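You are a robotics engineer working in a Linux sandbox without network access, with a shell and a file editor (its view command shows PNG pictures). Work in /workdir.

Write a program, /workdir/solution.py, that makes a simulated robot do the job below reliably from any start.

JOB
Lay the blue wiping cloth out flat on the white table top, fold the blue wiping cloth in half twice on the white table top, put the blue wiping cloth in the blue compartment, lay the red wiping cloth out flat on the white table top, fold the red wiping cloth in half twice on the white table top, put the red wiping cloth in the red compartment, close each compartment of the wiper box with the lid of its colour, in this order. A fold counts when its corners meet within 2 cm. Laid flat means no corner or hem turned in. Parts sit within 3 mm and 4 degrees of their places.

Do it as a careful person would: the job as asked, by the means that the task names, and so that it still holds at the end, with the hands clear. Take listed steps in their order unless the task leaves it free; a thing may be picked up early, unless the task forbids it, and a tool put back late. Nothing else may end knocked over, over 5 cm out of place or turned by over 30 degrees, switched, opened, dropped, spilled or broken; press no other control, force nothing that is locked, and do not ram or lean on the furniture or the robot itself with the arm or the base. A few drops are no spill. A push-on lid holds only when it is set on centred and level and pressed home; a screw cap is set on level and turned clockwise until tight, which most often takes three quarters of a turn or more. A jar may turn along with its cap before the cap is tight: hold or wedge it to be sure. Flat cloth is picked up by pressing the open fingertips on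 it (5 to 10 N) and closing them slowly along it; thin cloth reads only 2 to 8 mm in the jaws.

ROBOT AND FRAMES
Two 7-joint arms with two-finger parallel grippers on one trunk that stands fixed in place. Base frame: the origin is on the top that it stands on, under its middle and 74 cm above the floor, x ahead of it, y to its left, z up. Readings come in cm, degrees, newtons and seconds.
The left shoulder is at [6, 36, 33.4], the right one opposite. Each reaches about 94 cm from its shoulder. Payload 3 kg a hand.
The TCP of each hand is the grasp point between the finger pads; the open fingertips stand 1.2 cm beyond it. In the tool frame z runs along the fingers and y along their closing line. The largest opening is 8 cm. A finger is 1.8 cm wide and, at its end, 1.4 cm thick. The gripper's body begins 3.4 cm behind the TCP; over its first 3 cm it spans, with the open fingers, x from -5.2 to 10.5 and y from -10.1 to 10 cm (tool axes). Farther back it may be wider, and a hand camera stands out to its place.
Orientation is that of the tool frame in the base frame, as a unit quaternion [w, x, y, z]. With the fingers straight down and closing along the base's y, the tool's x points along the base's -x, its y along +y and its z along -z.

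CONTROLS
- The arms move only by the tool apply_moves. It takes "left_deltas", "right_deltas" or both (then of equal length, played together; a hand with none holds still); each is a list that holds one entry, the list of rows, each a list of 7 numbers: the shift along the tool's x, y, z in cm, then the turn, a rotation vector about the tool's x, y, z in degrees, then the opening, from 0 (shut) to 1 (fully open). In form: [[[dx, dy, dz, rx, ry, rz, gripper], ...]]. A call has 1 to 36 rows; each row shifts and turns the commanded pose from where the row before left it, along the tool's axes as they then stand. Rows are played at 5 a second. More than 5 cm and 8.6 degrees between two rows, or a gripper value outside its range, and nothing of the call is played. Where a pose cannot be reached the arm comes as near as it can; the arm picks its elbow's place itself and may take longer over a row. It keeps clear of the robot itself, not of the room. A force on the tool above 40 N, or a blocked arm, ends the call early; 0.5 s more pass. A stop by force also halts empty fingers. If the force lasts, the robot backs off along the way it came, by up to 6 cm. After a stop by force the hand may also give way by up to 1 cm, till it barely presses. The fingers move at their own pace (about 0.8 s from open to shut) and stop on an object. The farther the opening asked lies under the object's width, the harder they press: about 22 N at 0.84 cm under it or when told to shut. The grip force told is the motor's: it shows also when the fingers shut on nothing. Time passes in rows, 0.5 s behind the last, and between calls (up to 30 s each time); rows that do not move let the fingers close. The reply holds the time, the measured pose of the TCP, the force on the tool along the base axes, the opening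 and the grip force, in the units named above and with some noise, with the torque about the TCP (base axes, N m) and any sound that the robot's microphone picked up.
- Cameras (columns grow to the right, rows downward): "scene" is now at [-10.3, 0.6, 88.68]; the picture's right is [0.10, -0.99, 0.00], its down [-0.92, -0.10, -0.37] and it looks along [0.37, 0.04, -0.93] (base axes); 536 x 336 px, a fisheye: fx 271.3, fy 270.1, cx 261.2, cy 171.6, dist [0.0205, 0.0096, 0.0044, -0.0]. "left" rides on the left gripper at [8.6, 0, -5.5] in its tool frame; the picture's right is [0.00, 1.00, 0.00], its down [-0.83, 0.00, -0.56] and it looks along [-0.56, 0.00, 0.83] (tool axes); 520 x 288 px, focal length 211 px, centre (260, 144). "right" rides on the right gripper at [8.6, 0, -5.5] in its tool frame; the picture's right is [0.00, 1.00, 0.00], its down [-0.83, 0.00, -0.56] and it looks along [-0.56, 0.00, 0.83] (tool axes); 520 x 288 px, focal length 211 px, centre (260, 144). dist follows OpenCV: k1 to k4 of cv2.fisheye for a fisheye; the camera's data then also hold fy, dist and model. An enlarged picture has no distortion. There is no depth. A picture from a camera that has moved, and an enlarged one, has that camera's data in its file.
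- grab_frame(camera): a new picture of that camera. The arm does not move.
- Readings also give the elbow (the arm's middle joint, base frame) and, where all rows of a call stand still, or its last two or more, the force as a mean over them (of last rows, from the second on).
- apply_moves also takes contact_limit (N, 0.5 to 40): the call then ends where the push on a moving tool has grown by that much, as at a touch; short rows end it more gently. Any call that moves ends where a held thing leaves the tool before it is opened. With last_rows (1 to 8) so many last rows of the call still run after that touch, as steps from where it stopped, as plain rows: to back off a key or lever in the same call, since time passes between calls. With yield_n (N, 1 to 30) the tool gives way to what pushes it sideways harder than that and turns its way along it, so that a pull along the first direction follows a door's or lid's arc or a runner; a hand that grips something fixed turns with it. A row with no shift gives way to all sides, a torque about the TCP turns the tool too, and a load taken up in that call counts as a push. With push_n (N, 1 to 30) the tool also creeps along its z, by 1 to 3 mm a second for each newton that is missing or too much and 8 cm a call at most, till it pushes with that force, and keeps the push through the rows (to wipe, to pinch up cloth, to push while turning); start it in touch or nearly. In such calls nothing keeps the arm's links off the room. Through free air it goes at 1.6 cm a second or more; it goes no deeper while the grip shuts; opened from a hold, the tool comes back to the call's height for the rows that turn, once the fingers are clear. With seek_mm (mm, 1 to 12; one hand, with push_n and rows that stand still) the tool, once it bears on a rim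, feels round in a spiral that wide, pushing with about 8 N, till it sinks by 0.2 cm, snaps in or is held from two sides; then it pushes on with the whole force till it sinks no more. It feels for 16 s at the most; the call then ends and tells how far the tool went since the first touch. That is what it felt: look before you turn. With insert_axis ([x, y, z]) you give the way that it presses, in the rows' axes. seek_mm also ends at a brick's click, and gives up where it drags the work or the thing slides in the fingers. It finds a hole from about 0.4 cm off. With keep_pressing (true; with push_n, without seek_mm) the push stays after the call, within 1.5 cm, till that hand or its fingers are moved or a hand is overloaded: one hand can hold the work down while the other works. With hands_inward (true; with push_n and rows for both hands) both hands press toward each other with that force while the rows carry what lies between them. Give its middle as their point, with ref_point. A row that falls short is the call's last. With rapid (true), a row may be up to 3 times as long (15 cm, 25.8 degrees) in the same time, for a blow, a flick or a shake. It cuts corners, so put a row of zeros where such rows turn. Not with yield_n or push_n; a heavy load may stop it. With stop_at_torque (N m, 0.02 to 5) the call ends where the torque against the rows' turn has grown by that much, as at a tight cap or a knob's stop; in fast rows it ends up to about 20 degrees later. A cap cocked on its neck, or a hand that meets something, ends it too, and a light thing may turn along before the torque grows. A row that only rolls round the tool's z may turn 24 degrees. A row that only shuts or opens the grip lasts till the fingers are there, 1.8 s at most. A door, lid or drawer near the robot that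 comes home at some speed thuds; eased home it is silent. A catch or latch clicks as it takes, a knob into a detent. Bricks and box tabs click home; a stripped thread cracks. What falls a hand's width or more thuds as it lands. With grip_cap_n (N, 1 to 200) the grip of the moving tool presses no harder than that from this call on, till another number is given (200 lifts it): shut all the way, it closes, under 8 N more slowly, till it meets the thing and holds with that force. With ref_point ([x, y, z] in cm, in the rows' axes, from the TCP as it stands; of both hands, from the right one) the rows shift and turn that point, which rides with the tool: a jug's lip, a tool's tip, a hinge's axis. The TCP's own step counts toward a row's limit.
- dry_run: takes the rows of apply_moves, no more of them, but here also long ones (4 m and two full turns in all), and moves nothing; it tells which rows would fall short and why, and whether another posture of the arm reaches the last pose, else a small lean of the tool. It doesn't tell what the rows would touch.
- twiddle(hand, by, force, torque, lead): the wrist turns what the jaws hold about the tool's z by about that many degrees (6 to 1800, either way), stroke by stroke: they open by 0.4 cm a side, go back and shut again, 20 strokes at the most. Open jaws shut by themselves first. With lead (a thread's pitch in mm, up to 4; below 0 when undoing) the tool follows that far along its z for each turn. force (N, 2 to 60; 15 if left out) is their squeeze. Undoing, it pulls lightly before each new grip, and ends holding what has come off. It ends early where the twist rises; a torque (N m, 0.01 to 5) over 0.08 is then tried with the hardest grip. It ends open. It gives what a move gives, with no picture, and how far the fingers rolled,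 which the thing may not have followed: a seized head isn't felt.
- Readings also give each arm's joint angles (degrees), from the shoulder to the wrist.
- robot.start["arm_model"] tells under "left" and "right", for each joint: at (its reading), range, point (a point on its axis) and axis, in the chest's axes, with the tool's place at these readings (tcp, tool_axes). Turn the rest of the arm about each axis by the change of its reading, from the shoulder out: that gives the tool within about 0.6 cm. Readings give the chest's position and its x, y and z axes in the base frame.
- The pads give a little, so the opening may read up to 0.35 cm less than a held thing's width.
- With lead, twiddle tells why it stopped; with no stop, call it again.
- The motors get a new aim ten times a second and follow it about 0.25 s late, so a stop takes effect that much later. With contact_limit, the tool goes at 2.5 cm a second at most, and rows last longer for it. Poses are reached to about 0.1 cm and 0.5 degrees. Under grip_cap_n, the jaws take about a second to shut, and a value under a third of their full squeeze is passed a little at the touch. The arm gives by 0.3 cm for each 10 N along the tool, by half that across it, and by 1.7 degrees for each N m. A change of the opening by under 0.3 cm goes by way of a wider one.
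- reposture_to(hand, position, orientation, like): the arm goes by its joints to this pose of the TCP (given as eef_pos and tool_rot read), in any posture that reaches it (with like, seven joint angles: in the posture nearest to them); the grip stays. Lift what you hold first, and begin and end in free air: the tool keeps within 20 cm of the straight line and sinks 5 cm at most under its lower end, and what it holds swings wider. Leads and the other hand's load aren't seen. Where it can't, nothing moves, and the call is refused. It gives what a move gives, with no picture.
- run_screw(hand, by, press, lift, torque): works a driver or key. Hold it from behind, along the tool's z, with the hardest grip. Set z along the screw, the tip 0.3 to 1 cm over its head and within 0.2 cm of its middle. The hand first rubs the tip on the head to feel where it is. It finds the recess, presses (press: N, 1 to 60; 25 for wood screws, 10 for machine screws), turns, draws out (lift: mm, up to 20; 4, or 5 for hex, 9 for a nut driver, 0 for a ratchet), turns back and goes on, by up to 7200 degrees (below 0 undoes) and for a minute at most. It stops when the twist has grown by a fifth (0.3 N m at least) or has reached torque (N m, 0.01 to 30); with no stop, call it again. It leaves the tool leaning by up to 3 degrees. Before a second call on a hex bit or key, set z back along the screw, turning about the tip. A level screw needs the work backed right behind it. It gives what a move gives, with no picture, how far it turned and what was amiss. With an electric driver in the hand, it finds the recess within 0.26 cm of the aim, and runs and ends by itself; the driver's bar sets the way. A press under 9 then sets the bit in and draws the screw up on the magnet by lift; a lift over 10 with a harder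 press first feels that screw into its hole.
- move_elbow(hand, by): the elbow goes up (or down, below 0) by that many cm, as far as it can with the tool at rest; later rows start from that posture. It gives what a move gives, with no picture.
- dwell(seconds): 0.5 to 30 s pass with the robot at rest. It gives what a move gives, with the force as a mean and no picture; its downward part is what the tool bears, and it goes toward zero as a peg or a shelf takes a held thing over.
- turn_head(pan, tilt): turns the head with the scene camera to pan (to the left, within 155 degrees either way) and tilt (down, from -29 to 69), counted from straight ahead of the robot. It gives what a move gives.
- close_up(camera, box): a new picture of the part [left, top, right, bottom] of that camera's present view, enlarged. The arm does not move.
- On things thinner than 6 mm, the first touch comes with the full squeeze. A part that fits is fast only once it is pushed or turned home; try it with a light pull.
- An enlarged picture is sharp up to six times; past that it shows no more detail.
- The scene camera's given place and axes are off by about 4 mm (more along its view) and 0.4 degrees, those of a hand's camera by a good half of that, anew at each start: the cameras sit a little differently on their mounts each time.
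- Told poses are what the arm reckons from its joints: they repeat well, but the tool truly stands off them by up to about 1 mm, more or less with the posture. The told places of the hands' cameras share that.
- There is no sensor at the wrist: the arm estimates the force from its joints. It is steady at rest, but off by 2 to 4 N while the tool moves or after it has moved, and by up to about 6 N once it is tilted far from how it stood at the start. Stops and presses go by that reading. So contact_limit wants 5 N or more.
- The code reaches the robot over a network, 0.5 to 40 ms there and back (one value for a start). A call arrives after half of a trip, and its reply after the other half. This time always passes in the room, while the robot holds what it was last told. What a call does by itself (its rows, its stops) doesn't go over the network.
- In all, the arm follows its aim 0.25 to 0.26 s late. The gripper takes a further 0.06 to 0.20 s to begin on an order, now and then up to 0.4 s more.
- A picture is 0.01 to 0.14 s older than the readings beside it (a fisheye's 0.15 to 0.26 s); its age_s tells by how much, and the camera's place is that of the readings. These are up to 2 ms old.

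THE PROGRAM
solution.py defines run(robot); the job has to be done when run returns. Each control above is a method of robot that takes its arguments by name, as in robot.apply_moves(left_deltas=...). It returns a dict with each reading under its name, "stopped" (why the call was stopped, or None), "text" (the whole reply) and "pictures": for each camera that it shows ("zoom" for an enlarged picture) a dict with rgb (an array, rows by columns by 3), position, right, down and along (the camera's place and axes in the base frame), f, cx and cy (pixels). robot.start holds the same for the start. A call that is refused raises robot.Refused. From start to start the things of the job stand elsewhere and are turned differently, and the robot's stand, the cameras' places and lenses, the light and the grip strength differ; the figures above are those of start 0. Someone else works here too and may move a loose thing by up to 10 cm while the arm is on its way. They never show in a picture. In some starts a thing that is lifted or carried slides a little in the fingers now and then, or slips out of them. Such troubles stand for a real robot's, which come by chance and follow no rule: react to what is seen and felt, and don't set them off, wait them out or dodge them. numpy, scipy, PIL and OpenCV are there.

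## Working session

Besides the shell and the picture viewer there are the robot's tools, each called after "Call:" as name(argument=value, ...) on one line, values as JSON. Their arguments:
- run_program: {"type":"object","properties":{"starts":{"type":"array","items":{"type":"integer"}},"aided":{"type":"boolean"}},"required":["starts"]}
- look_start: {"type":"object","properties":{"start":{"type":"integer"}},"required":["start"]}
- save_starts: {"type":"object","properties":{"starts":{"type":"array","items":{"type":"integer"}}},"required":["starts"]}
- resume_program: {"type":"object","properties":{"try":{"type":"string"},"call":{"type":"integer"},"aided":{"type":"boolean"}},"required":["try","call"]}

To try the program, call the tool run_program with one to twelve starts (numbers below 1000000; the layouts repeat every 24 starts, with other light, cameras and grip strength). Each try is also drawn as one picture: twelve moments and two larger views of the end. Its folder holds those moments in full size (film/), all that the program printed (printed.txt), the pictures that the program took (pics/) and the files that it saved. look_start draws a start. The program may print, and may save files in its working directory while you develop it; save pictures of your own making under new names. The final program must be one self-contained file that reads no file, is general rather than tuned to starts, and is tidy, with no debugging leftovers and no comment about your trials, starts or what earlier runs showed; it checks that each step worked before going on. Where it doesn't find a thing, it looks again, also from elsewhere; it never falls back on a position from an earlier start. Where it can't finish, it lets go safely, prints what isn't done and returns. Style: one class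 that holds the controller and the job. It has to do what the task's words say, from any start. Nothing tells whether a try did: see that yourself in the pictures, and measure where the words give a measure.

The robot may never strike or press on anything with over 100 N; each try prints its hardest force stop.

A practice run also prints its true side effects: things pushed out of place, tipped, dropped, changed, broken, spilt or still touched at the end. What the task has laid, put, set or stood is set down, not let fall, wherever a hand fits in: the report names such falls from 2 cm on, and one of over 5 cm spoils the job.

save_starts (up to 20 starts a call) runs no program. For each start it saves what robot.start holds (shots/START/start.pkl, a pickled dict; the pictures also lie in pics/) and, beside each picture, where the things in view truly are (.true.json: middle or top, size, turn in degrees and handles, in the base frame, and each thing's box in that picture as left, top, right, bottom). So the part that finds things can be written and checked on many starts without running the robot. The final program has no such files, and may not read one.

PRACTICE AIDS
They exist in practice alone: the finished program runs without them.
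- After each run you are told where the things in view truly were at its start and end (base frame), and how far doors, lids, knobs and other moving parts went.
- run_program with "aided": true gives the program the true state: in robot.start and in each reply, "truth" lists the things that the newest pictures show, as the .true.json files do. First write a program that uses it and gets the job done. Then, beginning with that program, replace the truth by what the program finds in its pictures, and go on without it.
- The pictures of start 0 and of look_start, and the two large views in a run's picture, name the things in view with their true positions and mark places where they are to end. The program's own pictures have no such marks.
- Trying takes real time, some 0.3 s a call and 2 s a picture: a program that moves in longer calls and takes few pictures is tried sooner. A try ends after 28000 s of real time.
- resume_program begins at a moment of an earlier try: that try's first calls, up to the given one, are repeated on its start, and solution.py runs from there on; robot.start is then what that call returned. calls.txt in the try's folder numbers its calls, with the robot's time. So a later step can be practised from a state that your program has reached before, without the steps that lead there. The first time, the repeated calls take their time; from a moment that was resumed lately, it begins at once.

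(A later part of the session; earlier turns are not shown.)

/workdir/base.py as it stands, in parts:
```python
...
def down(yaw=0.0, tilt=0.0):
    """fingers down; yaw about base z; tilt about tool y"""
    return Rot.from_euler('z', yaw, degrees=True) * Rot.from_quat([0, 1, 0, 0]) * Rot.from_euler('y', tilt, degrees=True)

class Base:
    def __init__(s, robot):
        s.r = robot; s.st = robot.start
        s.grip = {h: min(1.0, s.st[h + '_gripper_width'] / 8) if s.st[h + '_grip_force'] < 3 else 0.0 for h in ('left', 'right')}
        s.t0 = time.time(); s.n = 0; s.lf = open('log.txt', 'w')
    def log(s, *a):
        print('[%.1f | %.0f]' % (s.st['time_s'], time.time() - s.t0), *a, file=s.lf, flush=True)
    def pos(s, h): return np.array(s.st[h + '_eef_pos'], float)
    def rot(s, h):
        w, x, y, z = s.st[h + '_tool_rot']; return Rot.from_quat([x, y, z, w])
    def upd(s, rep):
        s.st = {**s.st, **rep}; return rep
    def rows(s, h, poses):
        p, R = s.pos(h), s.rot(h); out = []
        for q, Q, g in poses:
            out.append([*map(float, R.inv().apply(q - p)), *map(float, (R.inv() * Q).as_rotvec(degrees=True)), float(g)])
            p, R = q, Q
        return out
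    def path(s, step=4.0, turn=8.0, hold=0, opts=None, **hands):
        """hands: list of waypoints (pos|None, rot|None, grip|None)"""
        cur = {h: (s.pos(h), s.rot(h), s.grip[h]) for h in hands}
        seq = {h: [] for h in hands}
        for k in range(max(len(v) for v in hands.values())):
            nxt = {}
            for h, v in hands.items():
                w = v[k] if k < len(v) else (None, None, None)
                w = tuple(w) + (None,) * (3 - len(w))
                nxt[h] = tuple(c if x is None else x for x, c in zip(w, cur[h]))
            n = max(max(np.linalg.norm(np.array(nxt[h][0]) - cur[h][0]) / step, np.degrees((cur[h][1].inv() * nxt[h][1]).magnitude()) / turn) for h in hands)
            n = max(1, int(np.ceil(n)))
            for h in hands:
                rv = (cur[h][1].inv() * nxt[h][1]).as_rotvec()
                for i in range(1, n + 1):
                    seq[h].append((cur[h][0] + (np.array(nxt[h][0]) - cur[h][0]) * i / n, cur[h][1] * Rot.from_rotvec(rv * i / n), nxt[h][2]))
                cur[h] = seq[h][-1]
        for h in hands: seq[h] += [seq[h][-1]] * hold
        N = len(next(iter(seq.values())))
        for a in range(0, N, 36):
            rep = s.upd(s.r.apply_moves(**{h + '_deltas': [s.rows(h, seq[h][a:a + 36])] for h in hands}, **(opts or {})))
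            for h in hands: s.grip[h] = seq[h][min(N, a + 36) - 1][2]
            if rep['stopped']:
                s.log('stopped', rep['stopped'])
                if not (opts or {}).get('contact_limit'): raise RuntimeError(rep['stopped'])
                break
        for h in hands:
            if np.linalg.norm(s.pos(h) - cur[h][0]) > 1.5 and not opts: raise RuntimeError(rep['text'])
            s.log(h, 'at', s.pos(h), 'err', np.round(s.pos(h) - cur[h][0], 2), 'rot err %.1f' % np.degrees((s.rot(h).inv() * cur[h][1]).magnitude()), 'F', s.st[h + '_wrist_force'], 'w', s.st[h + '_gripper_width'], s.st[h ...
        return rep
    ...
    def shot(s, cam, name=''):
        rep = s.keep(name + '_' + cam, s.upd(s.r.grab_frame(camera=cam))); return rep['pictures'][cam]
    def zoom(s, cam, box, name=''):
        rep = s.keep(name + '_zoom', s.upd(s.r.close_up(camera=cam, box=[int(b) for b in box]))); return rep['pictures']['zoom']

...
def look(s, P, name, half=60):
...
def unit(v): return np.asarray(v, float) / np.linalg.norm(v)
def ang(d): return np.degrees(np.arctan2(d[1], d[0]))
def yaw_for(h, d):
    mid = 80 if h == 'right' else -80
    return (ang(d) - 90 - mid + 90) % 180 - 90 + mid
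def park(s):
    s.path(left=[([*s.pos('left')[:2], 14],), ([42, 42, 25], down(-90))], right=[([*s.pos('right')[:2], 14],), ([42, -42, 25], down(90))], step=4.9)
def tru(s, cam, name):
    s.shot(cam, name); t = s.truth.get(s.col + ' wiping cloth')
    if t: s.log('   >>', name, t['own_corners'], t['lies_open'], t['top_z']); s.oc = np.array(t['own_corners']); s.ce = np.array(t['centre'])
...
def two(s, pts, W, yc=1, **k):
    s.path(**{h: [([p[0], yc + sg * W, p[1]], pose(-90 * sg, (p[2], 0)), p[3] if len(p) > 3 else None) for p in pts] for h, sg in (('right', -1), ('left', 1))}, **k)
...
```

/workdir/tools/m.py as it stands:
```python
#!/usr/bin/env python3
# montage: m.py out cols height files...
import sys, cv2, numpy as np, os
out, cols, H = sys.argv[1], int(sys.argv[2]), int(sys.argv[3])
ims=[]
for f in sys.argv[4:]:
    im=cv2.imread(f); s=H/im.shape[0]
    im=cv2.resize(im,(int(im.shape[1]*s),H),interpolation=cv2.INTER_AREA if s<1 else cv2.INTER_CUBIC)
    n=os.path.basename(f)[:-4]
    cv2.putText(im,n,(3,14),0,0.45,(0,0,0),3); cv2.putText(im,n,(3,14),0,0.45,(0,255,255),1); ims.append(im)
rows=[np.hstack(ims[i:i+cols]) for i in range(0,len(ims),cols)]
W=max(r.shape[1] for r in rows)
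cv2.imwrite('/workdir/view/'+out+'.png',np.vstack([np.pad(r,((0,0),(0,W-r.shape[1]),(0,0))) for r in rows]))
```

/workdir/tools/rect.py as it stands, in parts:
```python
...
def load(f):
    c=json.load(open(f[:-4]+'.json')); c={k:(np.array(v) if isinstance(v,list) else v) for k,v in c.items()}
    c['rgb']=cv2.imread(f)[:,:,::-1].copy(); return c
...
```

View /workdir/view/a.png

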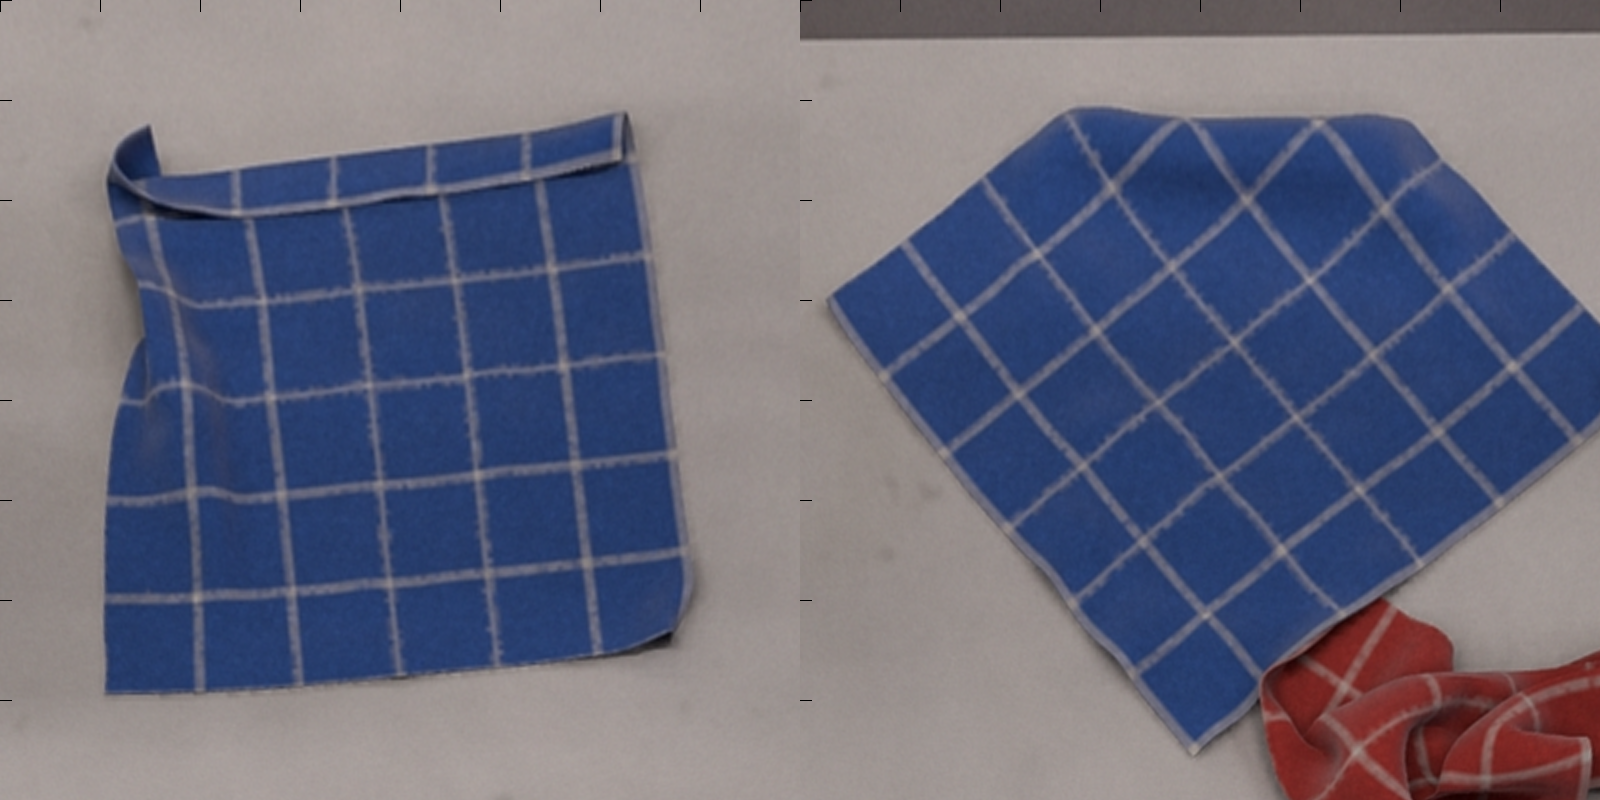

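```bash
cd /workdir; cat > exp.py <<'E'

def extra(s):
    return [l for l in s.st['text'].split('\n') if not l.startswith(('left', 'right', 'time', 'chest', 'head'))]
def run(robot):
    s = Base(robot); s.col = 'blue'
    s.scene = s.shot('scene')
    s.path(right=[([32, 5, 15], down(0))])
    V = [(4, 3, 0, 7, 1), (4, 3, 0, 7, 8), (4, 4.5, 0, 7, 1), (4, 4.5, 0, 7, 8), (5.6, 4, 0, 7, 8), (3, 3.5, 0, 7, 8), (5.6, 3, 0, 7, 8), (4, 3.5, 1, 7, 8), (5.6, 4.5, 1, 7, 8), (4, 5, 1, 7, 8), (4, 2.2, 0, 7, 8), (4, 3, 0, 4, 8)]
    for gap, bite, diag, F, nr in V + V:
        tru(s, 'right', 'start')
        C = s.oc[:, :2]; a = C[2]; n = unit(C[1] - a); e = np.array([-n[1], n[0]])
        if diag: n = unit(n + e); p = a + n * (bite - gap / 2)
        else: p = a + e * 1.2 + n * (bite - gap / 2)
        yaw = ang(n) + 90
        s.path(right=[([*p, 3], down(yaw), gap / 8), ([*p, 1.6],)])
        s.path(right=[(None,)], hold=1, opts=dict(push_n=F))
        t = s.st['time_s']; q = s.pos('right')
        s.path(right=[(q + [0.01 * (k % 2), 0, 0], None, gap / 8 * (1 - k / nr)) for k in range(1, nr + 1)] + [(None,)], opts=dict(push_n=F))
        z = s.pos('right')[2]; t = s.st['time_s'] - t; ex = extra(s)
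        s.path(right=[([*(p + n), 3.5],)])
        s.zoom('right', [200, 165, 320, 285])
        s.log('>>>', (gap, bite, diag, F, nr), 't %.1f' % t, 'z', q[2], z, 'w', s.st['right_gripper_width'], s.st['right_grip_force'], 'tip', np.round(np.array(s.truth['blue wiping cloth']['own_corners'][2]) - s.pos('right'), 1), ex)
        u = np.array([30, 12]) if s.st['right_gripper_width'] > 0.1 and 0 else p
        s.path(right=[([*u, 1.35],), (None, None, gap / 8), ([*u, 1.9],), ([*(u - 6 * n), 1.9],), ([*(u - 6 * n), 5],)], step=2)
E
cat base.py exp.py > solution.py
```

```text
(no output)
```

Call:
resume_program(try="007_start6", call=38, aided=true)

```text
start 6: the program crashed; ended at 96 s after 23 calls; force stops 1, the hardest at 40 N; side effects: wiper blue is still touched; picture: runs/010_start6/film.png
truly, at the start (base frame, cm): blue wiping cloth middle [49.1, -28.7, 1.8], its own corners [[47.4, -29.2, 0.1], [47.6, -16.2, 0.1], [45.3, -31.6, 4.7], [56.8, -34.7, 0.1]], 30% lying open; white table top top [19.5, 11.0, 0.0], turned 90.0 degrees; blue compartment top [48.3, 39.0, 0.4], turned 90.0 degrees; red wiping cloth middle [26.1, -18.3, 1.4], its own corners [[24.0, -28.7, 0.1], [28.4, -20.6, 0.1], [35.6, -7.4, 0.1], [16.6, -20.6, 0.2]], 31% lying open; red compartment top [28.7, 39.0, 0.4], turned 90.0 degrees; blue lid middle [24.6, 59.7, 1.8], turned 90.0 degrees; red lid middle [47.2, 62.6, 1.8], turned 76.0 degrees; wiper box middle [38.5, 39.0, 2.5], turned 90.0 degrees
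truly, at the end (base frame, cm): blue wiping cloth middle [36.1, 8.6, 0.3], its own corners [[44.0, -6.0, 0.6], [20.1, -2.6, 0.1], [23.7, 21.9, 0.2], [49.9, 16.2, 2.7]], 79% lying open; white table top top [19.5, 11.0, 0.0], turned 90.0 degrees; blue compartment top [48.3, 39.0, 0.4], turned 90.0 degrees; red wiping cloth middle [46.0, -44.6, 2.2], its own corners [[38.3, -47.4, 0.1], [47.4, -41.0, 0.1], [49.0, -50.0, 0.4], [40.7, -39.2, 0.2]], 22% lying open; red compartment top [28.7, 39.0, 0.4], turned 90.0 degrees; blue lid middle [24.6, 59.7, 1.8], turned 90.0 degrees; red lid middle [47.2, 62.6, 1.8], turned 76.0 degrees; wiper box middle [38.5, 39.0, 2.5], turned 90.0 degrees
Traceback (most recent call last):
  File "solution.py", line 138, in run
    s.path(right=[([*u, 1.35],), (None, None, gap / 8), ([*u, 1.9],), ([*(u - 6 * n), 1.9],), ([*(u - 6 * n), 5],)], step=2)
    ~~~~~~^^^^^^^^^^^^^^^^^^^^^^^^^^^^^^^^^^^^^^^^^^^^^^^^^^^^^^^^^^^^^^^^^^^^^^^^^^^^^^^^^^^^^^^^^^^^^^^^^^^^^^^^^^^^^^^^^^
  File "solution.py", line 51, in path
    if not (opts or {}).get('contact_limit'): raise RuntimeError(rep['stopped'])
                                              ^^^^^^^^^^^^^^^^^^^^^^^^^^^^^^^^^^
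RuntimeError: stopped in row 3 (right hand): the force on the tool passed its limit at 40 N (the readings are from after the stop); the commanded pose is now the measured one
```

```bash
cd /workdir;  d=$(ls -td runs/* | head -1); grep '>>' $d/log.txt | sed -E 's/^\[[^]]*\] +//; s/>> start \[\[[^]]*\], \[[^]]*\], (\[[^]]*\]).*\] /\1 /' | paste - -; tools/m.py a 8 125 $(ls $d/pics/*zoom.png | tail -24)
```

```text
[25.9, 15.3, 0.1] 0.84 2.9	>>> (4, 3, 0, 7, 1) t 1.5 z 1.43 1.43 w 0.2 39.7 tip [-0.5  0.7 -2.3] []
[24.9, 18.1, 0.1] 0.82 3.1	>>> (4, 3, 0, 7, 8) t 8.7 z 1.39 1.41 w 0.24 39.8 tip [-1.2  0.1 -1.2] []
[25.1, 22.9, 0.1] 0.81 2.9	>>> (4, 4.5, 0, 7, 1) t 5.7 z 1.46 1.44 w 0.21 12.0 tip [-2.   0.9 -2.7] []
```

View /workdir/view/a.png

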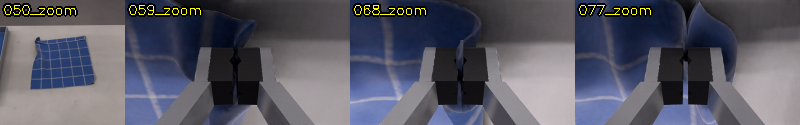

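```bash
cd /workdir; cat >> base.py <<'E'
H = ('right', 'left')
def pinch2(s, g, nr=1, force=7, **hands):
    s.path(**{h: [([*p, max(4, min(12, s.pos(h)[2]))], down(y), g), ([*p, 1.7],)] for h, (p, y) in hands.items()}, step=4.9)
    s.path(**{h: [(None,)] for h in hands}, hold=1, opts=dict(push_n=force))
    t = s.st['time_s']
    s.path(**{h: [(None, None, g * (1 - k / nr)) for k in range(1, nr + 1)] for h in hands}, opts=dict(push_n=force))
    t = s.st['time_s'] - t
    s.path(**{h: [(s.pos(h) + [0, 0, 2],)] for h in hands})
    s.shot('right'); C = np.array(s.truth[s.col + ' wiping cloth']['own_corners'])
    s.log('>>> t %.1f' % t, [(s.st[h + '_gripper_width'], s.st[h + '_grip_force'], np.round(min(C - s.pos(h), key=np.linalg.norm), 1).tolist()) for h in hands])
    return all(s.st[h + '_gripper_width'] > 0.08 for h in hands)
def hem2(s, gap, bite, nr, side=1.3, pick=None):
    for k in range(4):
        a, b = (pick or near)(s)
        e = unit(b - a); n = np.array([e[1], -e[0]])
        if n @ (s.ce[:2] - a) < 0: n = -n
        pr = a + e * side + n * (bite - gap / 2); pl = b - e * side + n * (bite - gap / 2)
        s.log('>>>', (gap, bite, nr, side))
        if pinch2(s, gap / 8, nr, right=(pr, yaw_for('right', n)), left=(pl, yaw_for('left', n))): return pr, pl, e, n
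        s.path(**{h: [([*p, 1.9],), (None, None, 0.2), ([*(p - 3 * n), 1.9],), ([*(p - 3 * n), 5],)] for h, p in zip(H, (pr, pl))}, step=2)
        tru(s, 'right', 'retry')
    raise RuntimeError('no pinch')
E
cat > exp.py <<'E'

def run(robot):
    s = Base(robot); s.col = 'blue'
    s.scene = s.shot('scene')
    look(s, [40, 0, 0], 'start', 60)
    for gap, bite, nr, side in ((4, 3, 1, 1.5), (5.6, 3, 1, 1.5), (4, 3, 2, 1.5), (5.6, 4, 1, 1.5), (4, 2.5, 1, 1.5), (4, 3, 1, 2.5)):
        pr, pl, e, n = hem2(s, gap, bite, nr, side)
        W = np.linalg.norm(pr - pl) / 2 - 0.1
        two(s, [(34, 15, 10), (30, 33, 15), (27, 32, 15)], W, hold=2)
        two(s, [(27, 29, 15), (39, 15, 15), (51, 5, 20), (56, 2.3, 20)], W, step=3)
        tru(s, 'left', 'down')
        two(s, [(56, 2.3, 20, 0.15), (60.5, 2.1, 20)], W, step=1)
        park(s)
        look(s, [42, 0, 0], 'laid', 55)
E
cat base.py exp.py > solution.py
```

```text
(no output)
```

Call:
resume_program(try="007_start6", call=38, aided=true)

```text
start 6: the program crashed; ended at 84 s after 19 calls; force stops 1, the hardest at 40 N; side effects: wiper blue is still touched; picture: runs/011_start6/film.png
truly, at the start (base frame, cm): blue wiping cloth middle [49.1, -28.7, 1.8], its own corners [[47.4, -29.2, 0.1], [47.6, -16.2, 0.1], [45.3, -31.6, 4.7], [56.8, -34.7, 0.1]], 30% lying open; white table top top [19.5, 11.0, 0.0], turned 90.0 degrees; blue compartment top [48.3, 39.0, 0.4], turned 90.0 degrees; red wiping cloth middle [26.1, -18.3, 1.4], its own corners [[24.0, -28.7, 0.1], [28.4, -20.6, 0.1], [35.6, -7.4, 0.1], [16.6, -20.6, 0.2]], 31% lying open; red compartment top [28.7, 39.0, 0.4], turned 90.0 degrees; blue lid middle [24.6, 59.7, 1.8], turned 90.0 degrees; red lid middle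 [47.2, 62.6, 1.8], turned 76.0 degrees; wiper box middle [38.5, 39.0, 2.5], turned 90.0 degrees
truly, at the end (base frame, cm): blue wiping cloth middle [35.3, -2.5, 0.3], its own corners [[41.8, -17.6, 0.6], [22.7, -11.7, 1.3], [23.9, 14.6, 0.1], [49.3, 3.3, 0.1]], 84% lying open; white table top top [19.5, 11.0, 0.0], turned 90.0 degrees; blue compartment top [48.3, 39.0, 0.4], turned 90.0 degrees; red compartment top [28.7, 39.0, 0.4], turned 90.0 degrees; blue lid middle [24.6, 59.7, 1.8], turned 90.0 degrees; red lid middle [47.2, 62.6, 1.8], turned 76.0 degrees; wiper box middle [38.5, 39.0, 2.5], turned 90.0 degrees
Traceback (most recent call last):
  File "solution.py", line 143, in run
    pr, pl, e, n = hem2(s, gap, bite, nr, side)
                   ~~~~^^^^^^^^^^^^^^^^^^^^^^^^
  File "solution.py", line 133, in hem2
    if pinch2(s, gap / 8, nr, right=(pr, yaw_for('right', n)), left=(pl, yaw_for('left', n))): return pr, pl, e, n
       ~~~~~~^^^^^^^^^^^^^^^^^^^^^^^^^^^^^^^^^^^^^^^^^^^^^^^^^^^^^^^^^^^^^^^^^^^^^^^^^^^^^^^^
  File "solution.py", line 120, in pinch2
    s.path(**{h: [(None, None, g * (1 - k / nr)) for k in range(1, nr + 1)] for h in hands}, opts=dict(push_n=force))
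    ~~~~~~^^^^^^^^^^^^^^^^^^^^^^^^^^^^^^^^^^^^^^^^^^^^^^^^^^^^^^^^^^^^^^^^^^^^^^^^^^^^^^^^^^^^^^^^^^^^^^^^^^^^^^^^^^^
  File "solution.py", line 51, in path
    if not (opts or {}).get('contact_limit'): raise RuntimeError(rep['stopped'])
                                              ^^^^^^^^^^^^^^^^^^^^^^^^^^^^^^^^^^
RuntimeError: stopped in row 1 (right hand): the force on the tool passed its limit at 40 N (the readings are from after the stop); the commanded pose is now the measured one
```

```bash
cd /workdir;  d=$(ls -td runs/* | head -1); grep '>>' $d/log.txt | sed -E 's/^\[[^]]*\] +//'; tools/m.py a 3 400 $(ls $d/pics/*zoom.png | tail -6)
```

```text
>> start [[52.2, -10.5, 0.7], [28.6, -13.0, 0.1], [25.9, 15.3, 0.1], [52.8, 12.6, 2.6]] 0.84 2.9
>>> (4, 3, 1, 1.5)
>>> t 1.3 [(0.26, 40.2, [-0.1, -0.0, -1.2]), (0.0, 31.4, [-1.9, 0.5, -3.3])]
>> retry [[48.3, -13.6, 0.6], [25.9, -12.1, 3.7], [24.9, 14.9, 0.1], [53.0, 8.9, 0.9]] 0.83 5.1
>>> (4, 3, 1, 1.5)
>>> t 5.5 [(0.26, 12.6, [-1.1, -2.1, -1.0]), (0.0, 31.0, [-2.1, 0.7, -3.1])]
>> retry [[44.7, -15.9, 0.6], [21.6, -12.8, 0.1], [23.8, 14.8, 0.1], [50.6, 5.5, 0.4]] 0.87 2.7
>>> (4, 3, 1, 1.5)
```

View /workdir/view/a.png

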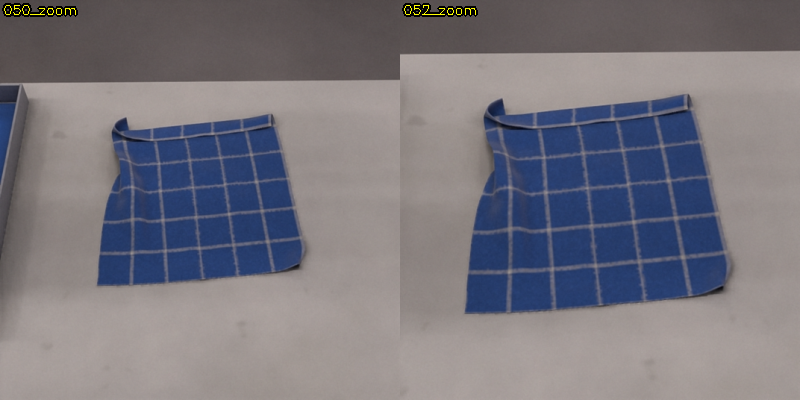

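```bash
cd /workdir; grep -v '>>' runs/011_start6/log.txt | cut -c1-150 | sed -n '1,6p;11,16p;21,30p'; python3 - <<'E'
import pickle,glob
for f in sorted(glob.glob('/workdir/runs/011_start6/*.pkl'))[2:]:
    d=pickle.load(open(f,'rb')); print(d['left_joint angles'],d['right_joint angles'])
E
```

```text
[66.0 | 6] right at [ 29.38 -11.38   1.66] err [-0.07  0.03 -0.04] rot err 0.3 F [0.2, -0.6, 0.3] w 4.01 0.0
[66.0 | 6] left at [27.05 13.97  1.76] err [0.01 0.07 0.06] rot err 0.2 F [-1.2, 1.3, 1.6] w 4.0 0.0
[66.9 | 9] right at [ 29.44 -11.42   1.4 ] err [ 0.06 -0.04 -0.26] rot err 0.3 F [1.9, -0.5, 2.9] w 4.01 0.1
[66.9 | 9] left at [27.05 13.93  1.53] err [ 0.   -0.04 -0.23] rot err 0.1 F [-0.3, 0.5, 1.0] w 4.0 0.0
[68.2 | 13] right at [ 29.42 -11.38   1.4 ] err [-0.02  0.04  0.  ] rot err 0.1 F [2.3, -1.3, 2.5] w 0.26 40.1
[68.2 | 13] left at [27.06 13.91  1.41] err [ 0.01 -0.02 -0.12] rot err 0.0 F [-0.5, 0.3, 2.0] w 0.0 30.8
[71.7 | 22] right at [ 26.86 -10.47   1.67] err [ 0.02  0.09 -0.03] rot err 0.4 F [1.9, 0.0, -0.8] w 3.96 0.0
[71.7 | 22] left at [26.   13.4   1.68] err [ 0.05 -0.04 -0.02] rot err 0.1 F [-0.8, 1.3, 2.9] w 4.0 0.0
[72.6 | 24] right at [ 26.82 -10.51   1.42] err [-0.04 -0.04 -0.25] rot err 0.2 F [-0.6, -2.8, 1.9] w 3.96 0.1
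[72.6 | 24] left at [26.02 13.39  1.61] err [ 0.02 -0.01 -0.07] rot err 0.0 F [0.1, 0.7, 2.2] w 4.0 0.1
[78.1 | 41] right at [ 26.78 -10.56   1.37] err [-0.04 -0.05 -0.05] rot err 0.6 F [1.1, -1.9, 8.2] w 0.28 13.2
[78.1 | 41] left at [25.99 13.37  1.39] err [-0.03 -0.02 -0.22] rot err 0.1 F [0.2, 1.6, 5.5] w 0.0 31.1
[81.9 | 51] right at [ 22.79 -11.32   1.68] err [ 0.07  0.06 -0.02] rot err 0.5 F [1.9, 0.1, -0.9] w 3.96 0.1
[81.9 | 51] left at [24.82 13.26  1.67] err [ 0.14  0.03 -0.03] rot err 0.4 F [-0.8, 0.8, 1.2] w 4.0 0.1
[82.8 | 53] right at [ 22.81 -11.27   1.38] err [ 0.02  0.05 -0.3 ] rot err 0.2 F [1.2, -0.7, 2.8] w 3.96 0.1
[82.8 | 53] left at [24.77 13.25  1.47] err [-0.05 -0.01 -0.2 ] rot err 0.2 F [-1.5, 1.0, 0.5] w 4.0 0.1
[84.3 | 57] stopped stopped in row 1 (right hand): the force on the tool passed its limit at 40 N (the readings are from after the stop); the commandeTraceback (most recent call last):
  File "<stdin>", line 3, in <module>
KeyError: 'left_joint angles'
```

```bash
cd /workdir; python3 - <<'E'
s=open('base.py').read()
s=s.replace("s.t0 = time.time(); s.n = 0;","s.cmd = {h: (s.pos(h), s.rot(h)) for h in s.grip}; s.t0 = time.time(); s.n = 0;")
s=s.replace("p, R = s.pos(h), s.rot(h); out = []","p, R = s.cmd[h]; out = []")
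s=s.replace("cur = {h: (s.pos(h), s.rot(h), s.grip[h]) for h in hands}","cur = {h: (*s.cmd[h], s.grip[h]) for h in hands}")
s=s.replace("for h in hands: s.grip[h] = seq[h][min(N, a + 36) - 1][2]","""for h in hands:
                s.grip[h] = seq[h][min(N, a + 36) - 1][2]
                s.cmd[h] = (s.pos(h), s.rot(h)) if rep['stopped'] else seq[h][min(N, a + 36) - 1][:2]""")
a=s.index("    s.path(**{h: [(None,)] for h in hands}, hold=1, opts=dict(push_n=force))\n    t =")
b=s.index("    t = s.st['time_s'] - t")
s=s[:a]+"""    s.path(**{h: [([*p, 1.2],)] for h, (p, y) in hands.items()}, step=0.3)
    s.path(**{h: [([*p, s.pos(h)[2] - 0.03 * force],)] for h, (p, y) in hands.items()})
    s.log('>>> press', [(s.pos(h)[2].item(), s.st[h + '_wrist_force'][2]) for h in hands])
    t = s.st['time_s']
    s.path(**{h: [(None, None, g * (1 - k / nr)) for k in range(1, nr + 1)] for h in hands})
"""+s[b:]
open('base.py','w').write(s)
E
cat base.py exp.py > solution.py
```

```text
(no output)
```

Call:
resume_program(try="007_start6", call=38, aided=true)

```text
start 6: the program crashed; ended at 81 s after 13 calls; force stops 0; side effects: none; picture: runs/012_start6/film.png
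truly, at the start (base frame, cm): blue wiping cloth middle [49.1, -28.7, 1.8], its own corners [[47.4, -29.2, 0.1], [47.6, -16.2, 0.1], [45.3, -31.6, 4.7], [56.8, -34.7, 0.1]], 30% lying open; white table top top [19.5, 11.0, 0.0], turned 90.0 degrees; blue compartment top [48.3, 39.0, 0.4], turned 90.0 degrees; red wiping cloth middle [26.1, -18.3, 1.4], its own corners [[24.0, -28.7, 0.1], [28.4, -20.6, 0.1], [35.6, -7.4, 0.1], [16.6, -20.6, 0.2]], 31% lying open; red compartment top [28.7, 39.0, 0.4], turned 90.0 degrees; blue lid middle [24.6, 59.7, 1.8], turned 90.0 degrees; red lid middle [47.2, 62.6, 1.8], turned 76.0 degrees; wiper box middle [38.5, 39.0, 2.5], turned 90.0 degrees
truly, at the end (base frame, cm): blue wiping cloth middle [44.8, 28.9, 2.2], its own corners [[43.5, 10.8, 0.1], [59.1, 28.8, 5.2], [41.6, 46.6, 0.5], [44.7, 28.0, 0.4]], 52% lying open; white table top top [19.5, 11.0, 0.0], turned 90.0 degrees; red wiping cloth middle [46.0, -44.6, 2.2], its own corners [[38.3, -47.4, 0.1], [47.4, -41.0, 0.1], [49.0, -50.0, 0.4], [40.7, -39.2, 0.2]], 22% lying open; blue lid middle [24.6, 59.7, 1.8], turned 90.0 degrees
Traceback (most recent call last):
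  File "solution.py", line 153, in run
    park(s)
    ~~~~^^^
  File "solution.py", line 95, in park
    s.path(left=[([*s.pos('left')[:2], 14],), ([42, 42, 25], down(-90))], right=[([*s.pos('right')[:2], 14],), ([42, -42, 25], down(90))], step=4.9)
    ~~~~~~^^^^^^^^^^^^^^^^^^^^^^^^^^^^^^^^^^^^^^^^^^^^^^^^^^^^^^^^^^^^^^^^^^^^^^^^^^^^^^^^^^^^^^^^^^^^^^^^^^^^^^^^^^^^^^^^^^^^^^^^^^^^^^^^^^^^^^^^^^
  File "solution.py", line 53, in path
    if not (opts or {}).get('contact_limit'): raise RuntimeError(rep['stopped'])
                                              ^^^^^^^^^^^^^^^^^^^^^^^^^^^^^^^^^^
RuntimeError: stopped in row 11 (left hand): the held thing left the tool; the commanded pose is now the measured one
```

```bash
cd /workdir;  d=$(ls -td runs/* | head -1); grep '>>' $d/log.txt | sed -E 's/^\[[^]]*\] +//'; tools/m.py a 3 400 $(ls $d/pics/*zoom.png | tail -6)
```

```text
>> start [[52.2, -10.5, 0.7], [28.6, -13.0, 0.1], [25.9, 15.3, 0.1], [52.8, 12.6, 2.6]] 0.84 2.9
>>> (4, 3, 1, 1.5)
>>> press [(1.4, 3.0), (1.39, 4.5)]
>>> t 1.1 [(0.21, 40.2, [-0.0, -0.1, -0.8]), (0.23, 39.7, [-0.2, 1.2, -1.3])]
>> down [[34.6, -14.7, 0.1], [55.7, -11.7, 1.6], [55.6, 15.0, 1.1], [31.3, 10.7, 0.9]] 0.82 2.9
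```

View /workdir/view/a.png

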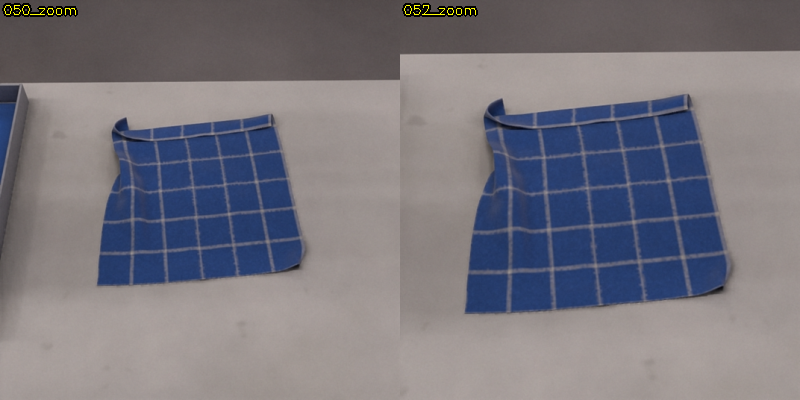

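```bash
cd /workdir; tail -9 runs/012_start6/log.txt | cut -c1-150; ls runs/012_start6/film | tr '\n' ' '; tools/m.py a 3 300 $(ls runs/012_start6/pics/*left.png | tail -1) $(ls runs/012_start6/film/*.png | tail -5)
```

```text
[69.3 | 28] >>> t 1.1 [(0.21, 40.2, [-0.0, -0.1, -0.8]), (0.23, 39.7, [-0.2, 1.2, -1.3])]
[72.2 | 46] right at [ 27.05 -11.62  32.02] err [ 0.05 -0.01  0.02] rot err 0.2 F [0.6, -1.1, -0.2] w 0.21 40.0
[72.2 | 46] left at [27.14 13.59 32.04] err [ 0.14 -0.02  0.04] rot err 0.3 F [0.0, 1.6, 1.3] w 0.23 40.1
[75.9 | 68] right at [ 56.01 -11.59   2.19] err [ 0.01  0.02 -0.11] rot err 0.3 F [0.2, -1.5, -0.2] w 0.21 39.6
[75.9 | 68] left at [56.03 13.73  2.28] err [ 0.03  0.12 -0.02] rot err 0.3 F [-1.1, -0.2, -0.3] w 0.23 40.2
[75.9 | 70]    >> down [[34.6, -14.7, 0.1], [55.7, -11.7, 1.6], [55.6, 15.0, 1.1], [31.3, 10.7, 0.9]] 0.82 2.9
[78.0 | 78] right at [ 60.41 -11.61   2.02] err [-0.09  0.   -0.08] rot err 0.3 F [2.0, 1.7, -0.2] w 1.21 0.0
[78.0 | 78] left at [60.43 13.78  2.04] err [-0.07  0.17 -0.06] rot err 0.4 F [-0.8, 1.1, -0.2] w 1.24 7.4
[80.7 | 93] stopped stopped in row 11 (left hand): the held thing left the tool; the commanded pose is now the measured one
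00_61s.png 01_61s.png 02_61s.png 03_61s.png 04_67s.png 05_67s.png 06_72s.png 07_72s.png 08_78s.png 09_78s.png 10_81s.png 11_81s.png 
```

View /workdir/view/a.png

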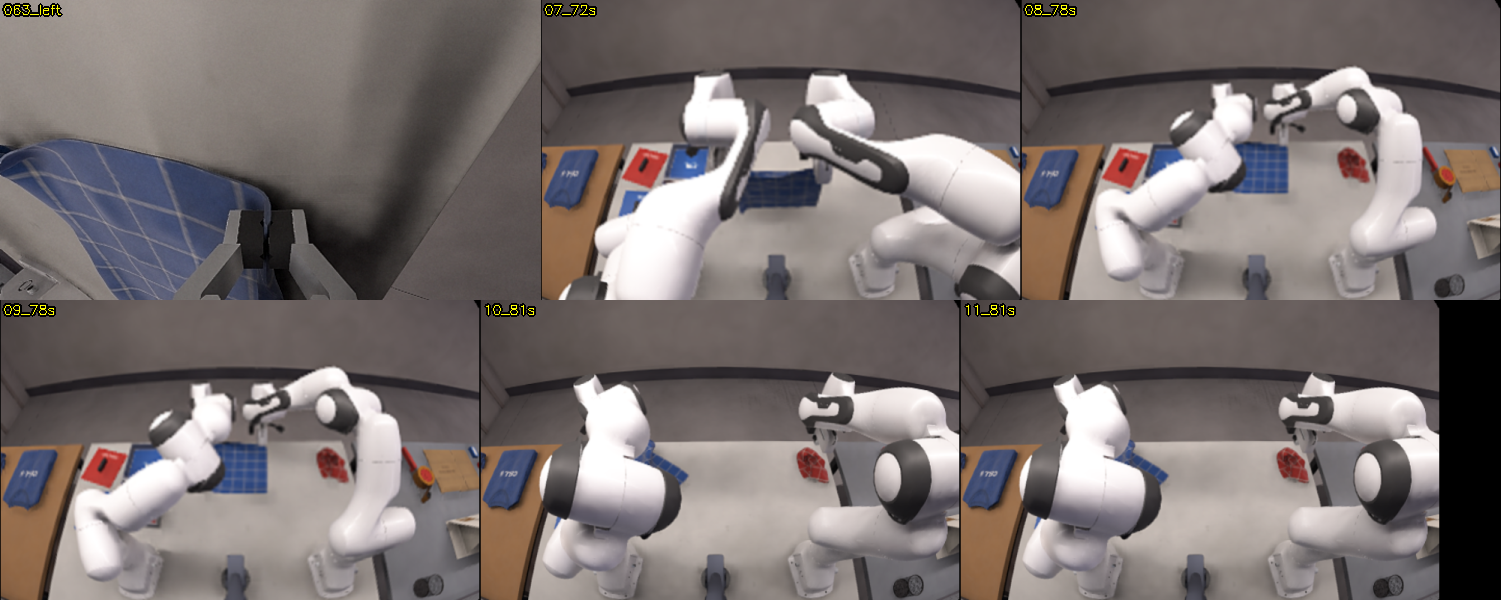

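```bash
cd /workdir; cat >> base.py <<'E'
def Q(s, name): s.log('>> q', name, np.round(s.st['right_joint angles']).astype(int), np.round(s.st['left_joint angles']).astype(int))
def repost(s):
    for h in H:
        q = s.st[h + '_joint angles']
        if abs(q[2]) > 20:
            t = s.st['time_s']
            s.upd(s.r.reposture_to(hand=h, position=s.st[h + '_eef_pos'], orientation=s.st[h + '_tool_rot'], like=[-9, -25, 0, 157, 0, 48, -99]))
            s.cmd[h] = (s.pos(h), s.rot(h)); Q(s, 'repost %.1f' % (s.st['time_s'] - t))
E
cat > exp.py <<'E'

def run(robot):
    s = Base(robot); s.col = 'blue'
    s.scene = s.shot('scene')
    look(s, [40, 0, 0], 'start', 60)
    for gap, bite, nr, side in ((4, 3, 1, 1.5), (5.6, 3, 1, 1.5), (4, 3, 2, 1.5), (5.6, 4, 1, 1.5), (4, 2.3, 1, 1.5), (4, 3, 1, 2.5)):
        s.upd(robot.dwell(seconds=0.5)); Q(s, 'park'); repost(s)
        pr, pl, e, n = hem2(s, gap, bite, nr, side)
        W = np.linalg.norm(pr - pl) / 2 - 0.1
        two(s, [(34, 15, 10), (30, 33, 15), (25, 32, 20)], W, hold=3)
        two(s, [(25 + 31 * np.sin(t), 2.3 + 27 * np.cos(t), 20) for t in np.radians([0, 20, 35, 50, 65, 80, 90])], W, step=3)
        tru(s, 'left', 'down')
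        two(s, [(56.5, 2.4, 20, 0.35), (62, 2.3, 15)], W, step=1.2)
        park(s)
        look(s, [42, 0, 0], 'laid', 55)
E
cat base.py exp.py > solution.py
```

```text
(no output)
```

Call:
resume_program(try="007_start6", call=38, aided=true)

```text
start 6: the program ran to its end; ended at 192 s after 83 calls; force stops 0; side effects: none; picture: runs/013_start6/film.png
truly, at the start (base frame, cm): blue wiping cloth middle [49.1, -28.7, 1.8], its own corners [[47.4, -29.2, 0.1], [47.6, -16.2, 0.1], [45.3, -31.6, 4.7], [56.8, -34.7, 0.1]], 30% lying open; white table top top [19.5, 11.0, 0.0], turned 90.0 degrees; blue compartment top [48.3, 39.0, 0.4], turned 90.0 degrees; red wiping cloth middle [26.1, -18.3, 1.4], its own corners [[24.0, -28.7, 0.1], [28.4, -20.6, 0.1], [35.6, -7.4, 0.1], [16.6, -20.6, 0.2]], 31% lying open; red compartment top [28.7, 39.0, 0.4], turned 90.0 degrees; blue lid middle [24.6, 59.7, 1.8], turned 90.0 degrees; red lid middle [47.2, 62.6, 1.8], turned 76.0 degrees; wiper box middle [38.5, 39.0, 2.5], turned 90.0 degrees
truly, at the end (base frame, cm): blue wiping cloth middle [49.4, 1.6, 0.2], its own corners [[54.9, -13.1, 0.4], [36.3, -12.9, 0.4], [36.2, 16.6, 0.4], [55.9, 13.7, 2.7]], 81% lying open; white table top top [19.5, 11.0, 0.0], turned 90.0 degrees; blue compartment top [48.3, 39.0, 0.4], turned 90.0 degrees; red wiping cloth middle [46.0, -44.6, 2.2], its own corners [[38.3, -47.4, 0.1], [47.4, -41.0, 0.1], [49.0, -50.0, 0.4], [40.7, -39.2, 0.2]], 22% lying open; red compartment top [28.7, 39.0, 0.4], turned 90.0 degrees; blue lid middle [24.6, 59.7, 1.8], turned 90.0 degrees; red lid middle [47.2, 62.6, 1.8], turned 76.0 degrees; wiper box middle [38.5, 39.0, 2.5], turned 90.0 degrees
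```

```bash
cd /workdir;  d=$(ls -td runs/* | head -1); grep '>>' $d/log.txt | sed -E 's/^\[[^]]*\] +//'; tools/m.py a 3 400 $(ls $d/pics/*zoom.png | tail -6)
```

```text
>> start [[52.2, -10.5, 0.7], [28.6, -13.0, 0.1], [25.9, 15.3, 0.1], [52.8, 12.6, 2.6]] 0.84 2.9
>> q park [ -6 -26  -5 159  -3  47 -97] [  2 -26 -14 158  -8  48 -94]
>>> (4, 3, 1, 1.5)
>>> press [(1.39, 2.4), (1.39, 4.1)]
>>> t 1.1 [(0.19, 40.3, [0.2, -1.9, 0.2]), (0.23, 40.3, [-0.2, 1.2, -1.4])]
>> down [[38.0, -14.9, 0.1], [56.1, -13.5, 2.4], [55.6, 14.9, 1.1], [36.3, 13.8, 0.4]] 0.76 2.9
>> laid [[42.9, -14.5, 0.1], [59.2, -13.8, 0.3], [59.2, 15.3, 0.2], [41.3, 14.2, 0.4]] 0.77 1.2
>> q park [ -16  -26    6  158    3   48 -102] [ -64  -43   56  155   40   60 -130]
>> q repost 2.3 [ -16  -26    6  158    3   48 -102] [-10 -25   0 158   0  48 -99]
>>> (5.6, 3, 1, 1.5)
>>> press [(1.4, 5.8), (1.36, 5.0)]
>>> t 1.3 [(0.24, 39.7, [-0.0, -1.6, -1.2]), (0.21, 40.0, [0.0, 0.3, 1.1])]
>> down [[55.4, -13.4, 1.1], [34.3, -13.3, 0.1], [34.5, 15.9, 0.1], [56.2, 14.1, 3.3]] 0.8 3.3
>> laid [[54.5, -12.2, 0.2], [35.4, -13.8, 0.1], [35.1, 15.6, 0.1], [61.2, 12.4, 0.1]] 0.87 2.3
>> q park [ -20  -26   11  158    6   48 -104] [ -16  -26    7  158    4   48 -102]
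>>> (4, 3, 2, 1.5)
>>> press [(1.38, 6.7), (1.39, 5.8)]
>>> t 1.6 [(0.21, 40.0, [0.0, -1.3, -0.4]), (0.23, 40.3, [0.0, 1.5, -1.3])]
>> down [[35.4, -13.8, 0.1], [55.8, -13.4, 1.9], [55.4, 15.5, 1.0], [36.3, 14.0, 2.3]] 0.8 3.3
>> laid [[40.9, -14.0, 0.1], [59.1, -13.5, 0.3], [59.1, 15.7, 0.3], [41.7, 13.8, 2.3]] 0.81 2.3
>> q park [ -30  -27   21  158   13   48 -109] [ -28  -27   20  158   12   49 -109]
>> q repost 2.1 [ -10  -26    0  158    0   48 -100] [ -28  -27   20  158   12   49 -109]
>>> (5.6, 4, 1, 1.5)
>>> press [(1.39, 3.9), (1.33, 6.6)]
>>> t 1.9 [(0.23, 40.3, [-0.1, -1.4, -1.4]), (0.76, 30.0, [-0.1, 1.2, 1.7])]
>> down [[55.5, -12.7, 1.1], [35.9, -10.4, 0.1], [38.4, 19.0, 0.1], [56.4, 14.4, 3.9]] 0.75 3.9
>> laid [[58.3, -12.5, 0.3], [39.7, -9.1, 0.1], [43.8, 20.1, 0.1], [57.2, 14.4, 1.0]] 0.77 1.7
>> q park [ -16  -26    7  158    4   48 -102] [ -33  -28   25  158   15   49 -111]
>> q repost 1.4 [ -16  -26    7  158    4   48 -102] [ -9 -26   0 158   0  48 -99]
>>> (4, 2.3, 1, 1.5)
>>> press [(1.4, 4.5), (1.36, 7.3)]
>>> t 1.3 [(0.18, 39.6, [-0.2, -1.2, -0.4]), (0.18, 40.0, [0.2, 1.4, -1.2])]
>> down [[33.8, -12.1, 0.1], [55.9, -13.3, 2.0], [56.2, 15.1, 0.3], [37.1, 16.2, 2.2]] 0.8 2.2
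>> laid [[34.4, -9.5, 0.1], [51.8, -12.7, 0.8], [58.4, 15.6, 1.2], [40.7, 18.3, 2.2]] 0.81 2.2
>> q park [ -28  -27   19  158   11   48 -108] [ -10  -26    0  158    0   48 -100]
>>> (4, 3, 1, 2.5)
>>> press [(1.39, 4.6), (1.33, 5.1)]
>>> t 1.1 [(0.23, 39.8, [-1.4, -1.9, -1.3]), (0.25, 40.3, [0.4, 1.4, 1.3])]
>> down [[54.6, -12.7, 1.4], [35.4, -12.2, 0.4], [36.3, 17.1, 0.6], [56.5, 14.2, 3.5]] 0.78 3.5
>> laid [[54.9, -13.1, 0.4], [36.3, -12.9, 0.4], [36.2, 16.6, 0.4], [55.9, 13.7, 2.7]] 0.81 2.7
```

View /workdir/view/a.png

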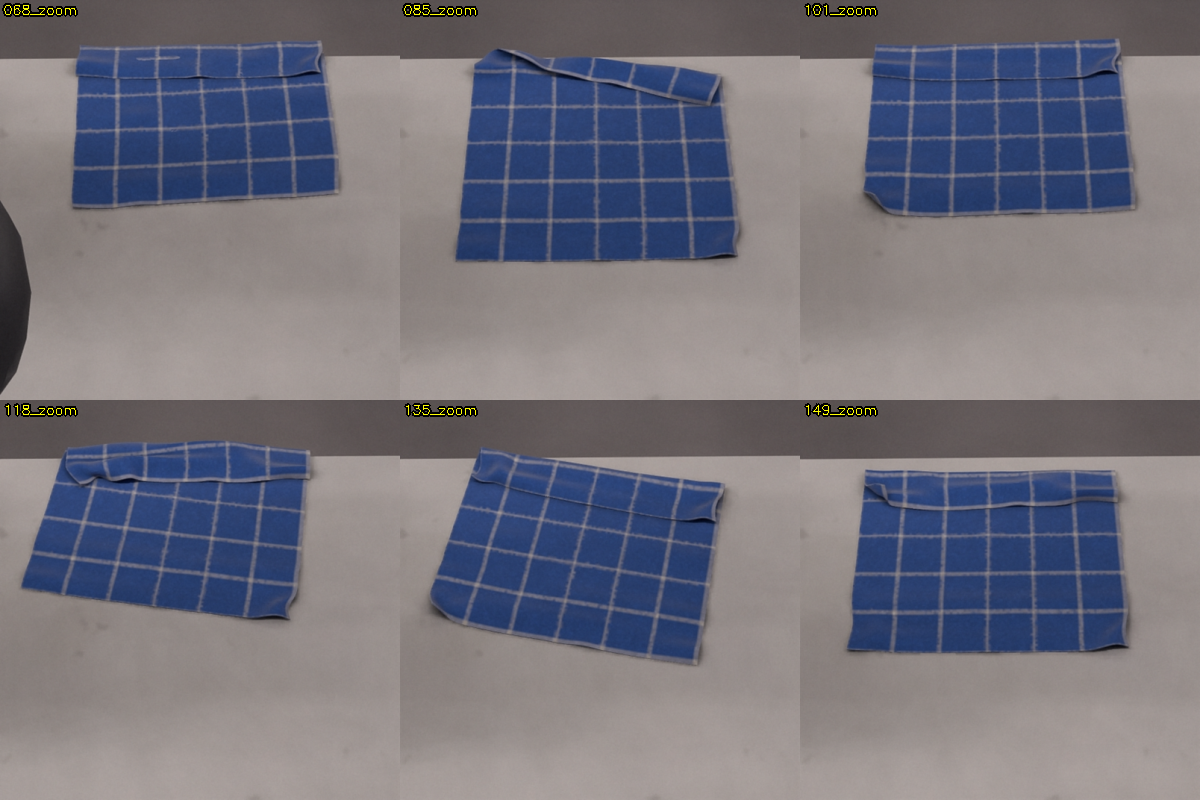

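```bash
cd /workdir; tools/m.py a 3 288 $(ls runs/013_start6/pics/*left.png | tail -6) $(ls runs/013_start6/pics/*right.png | tail -6 | head -3)
```

```text
(no output)
```

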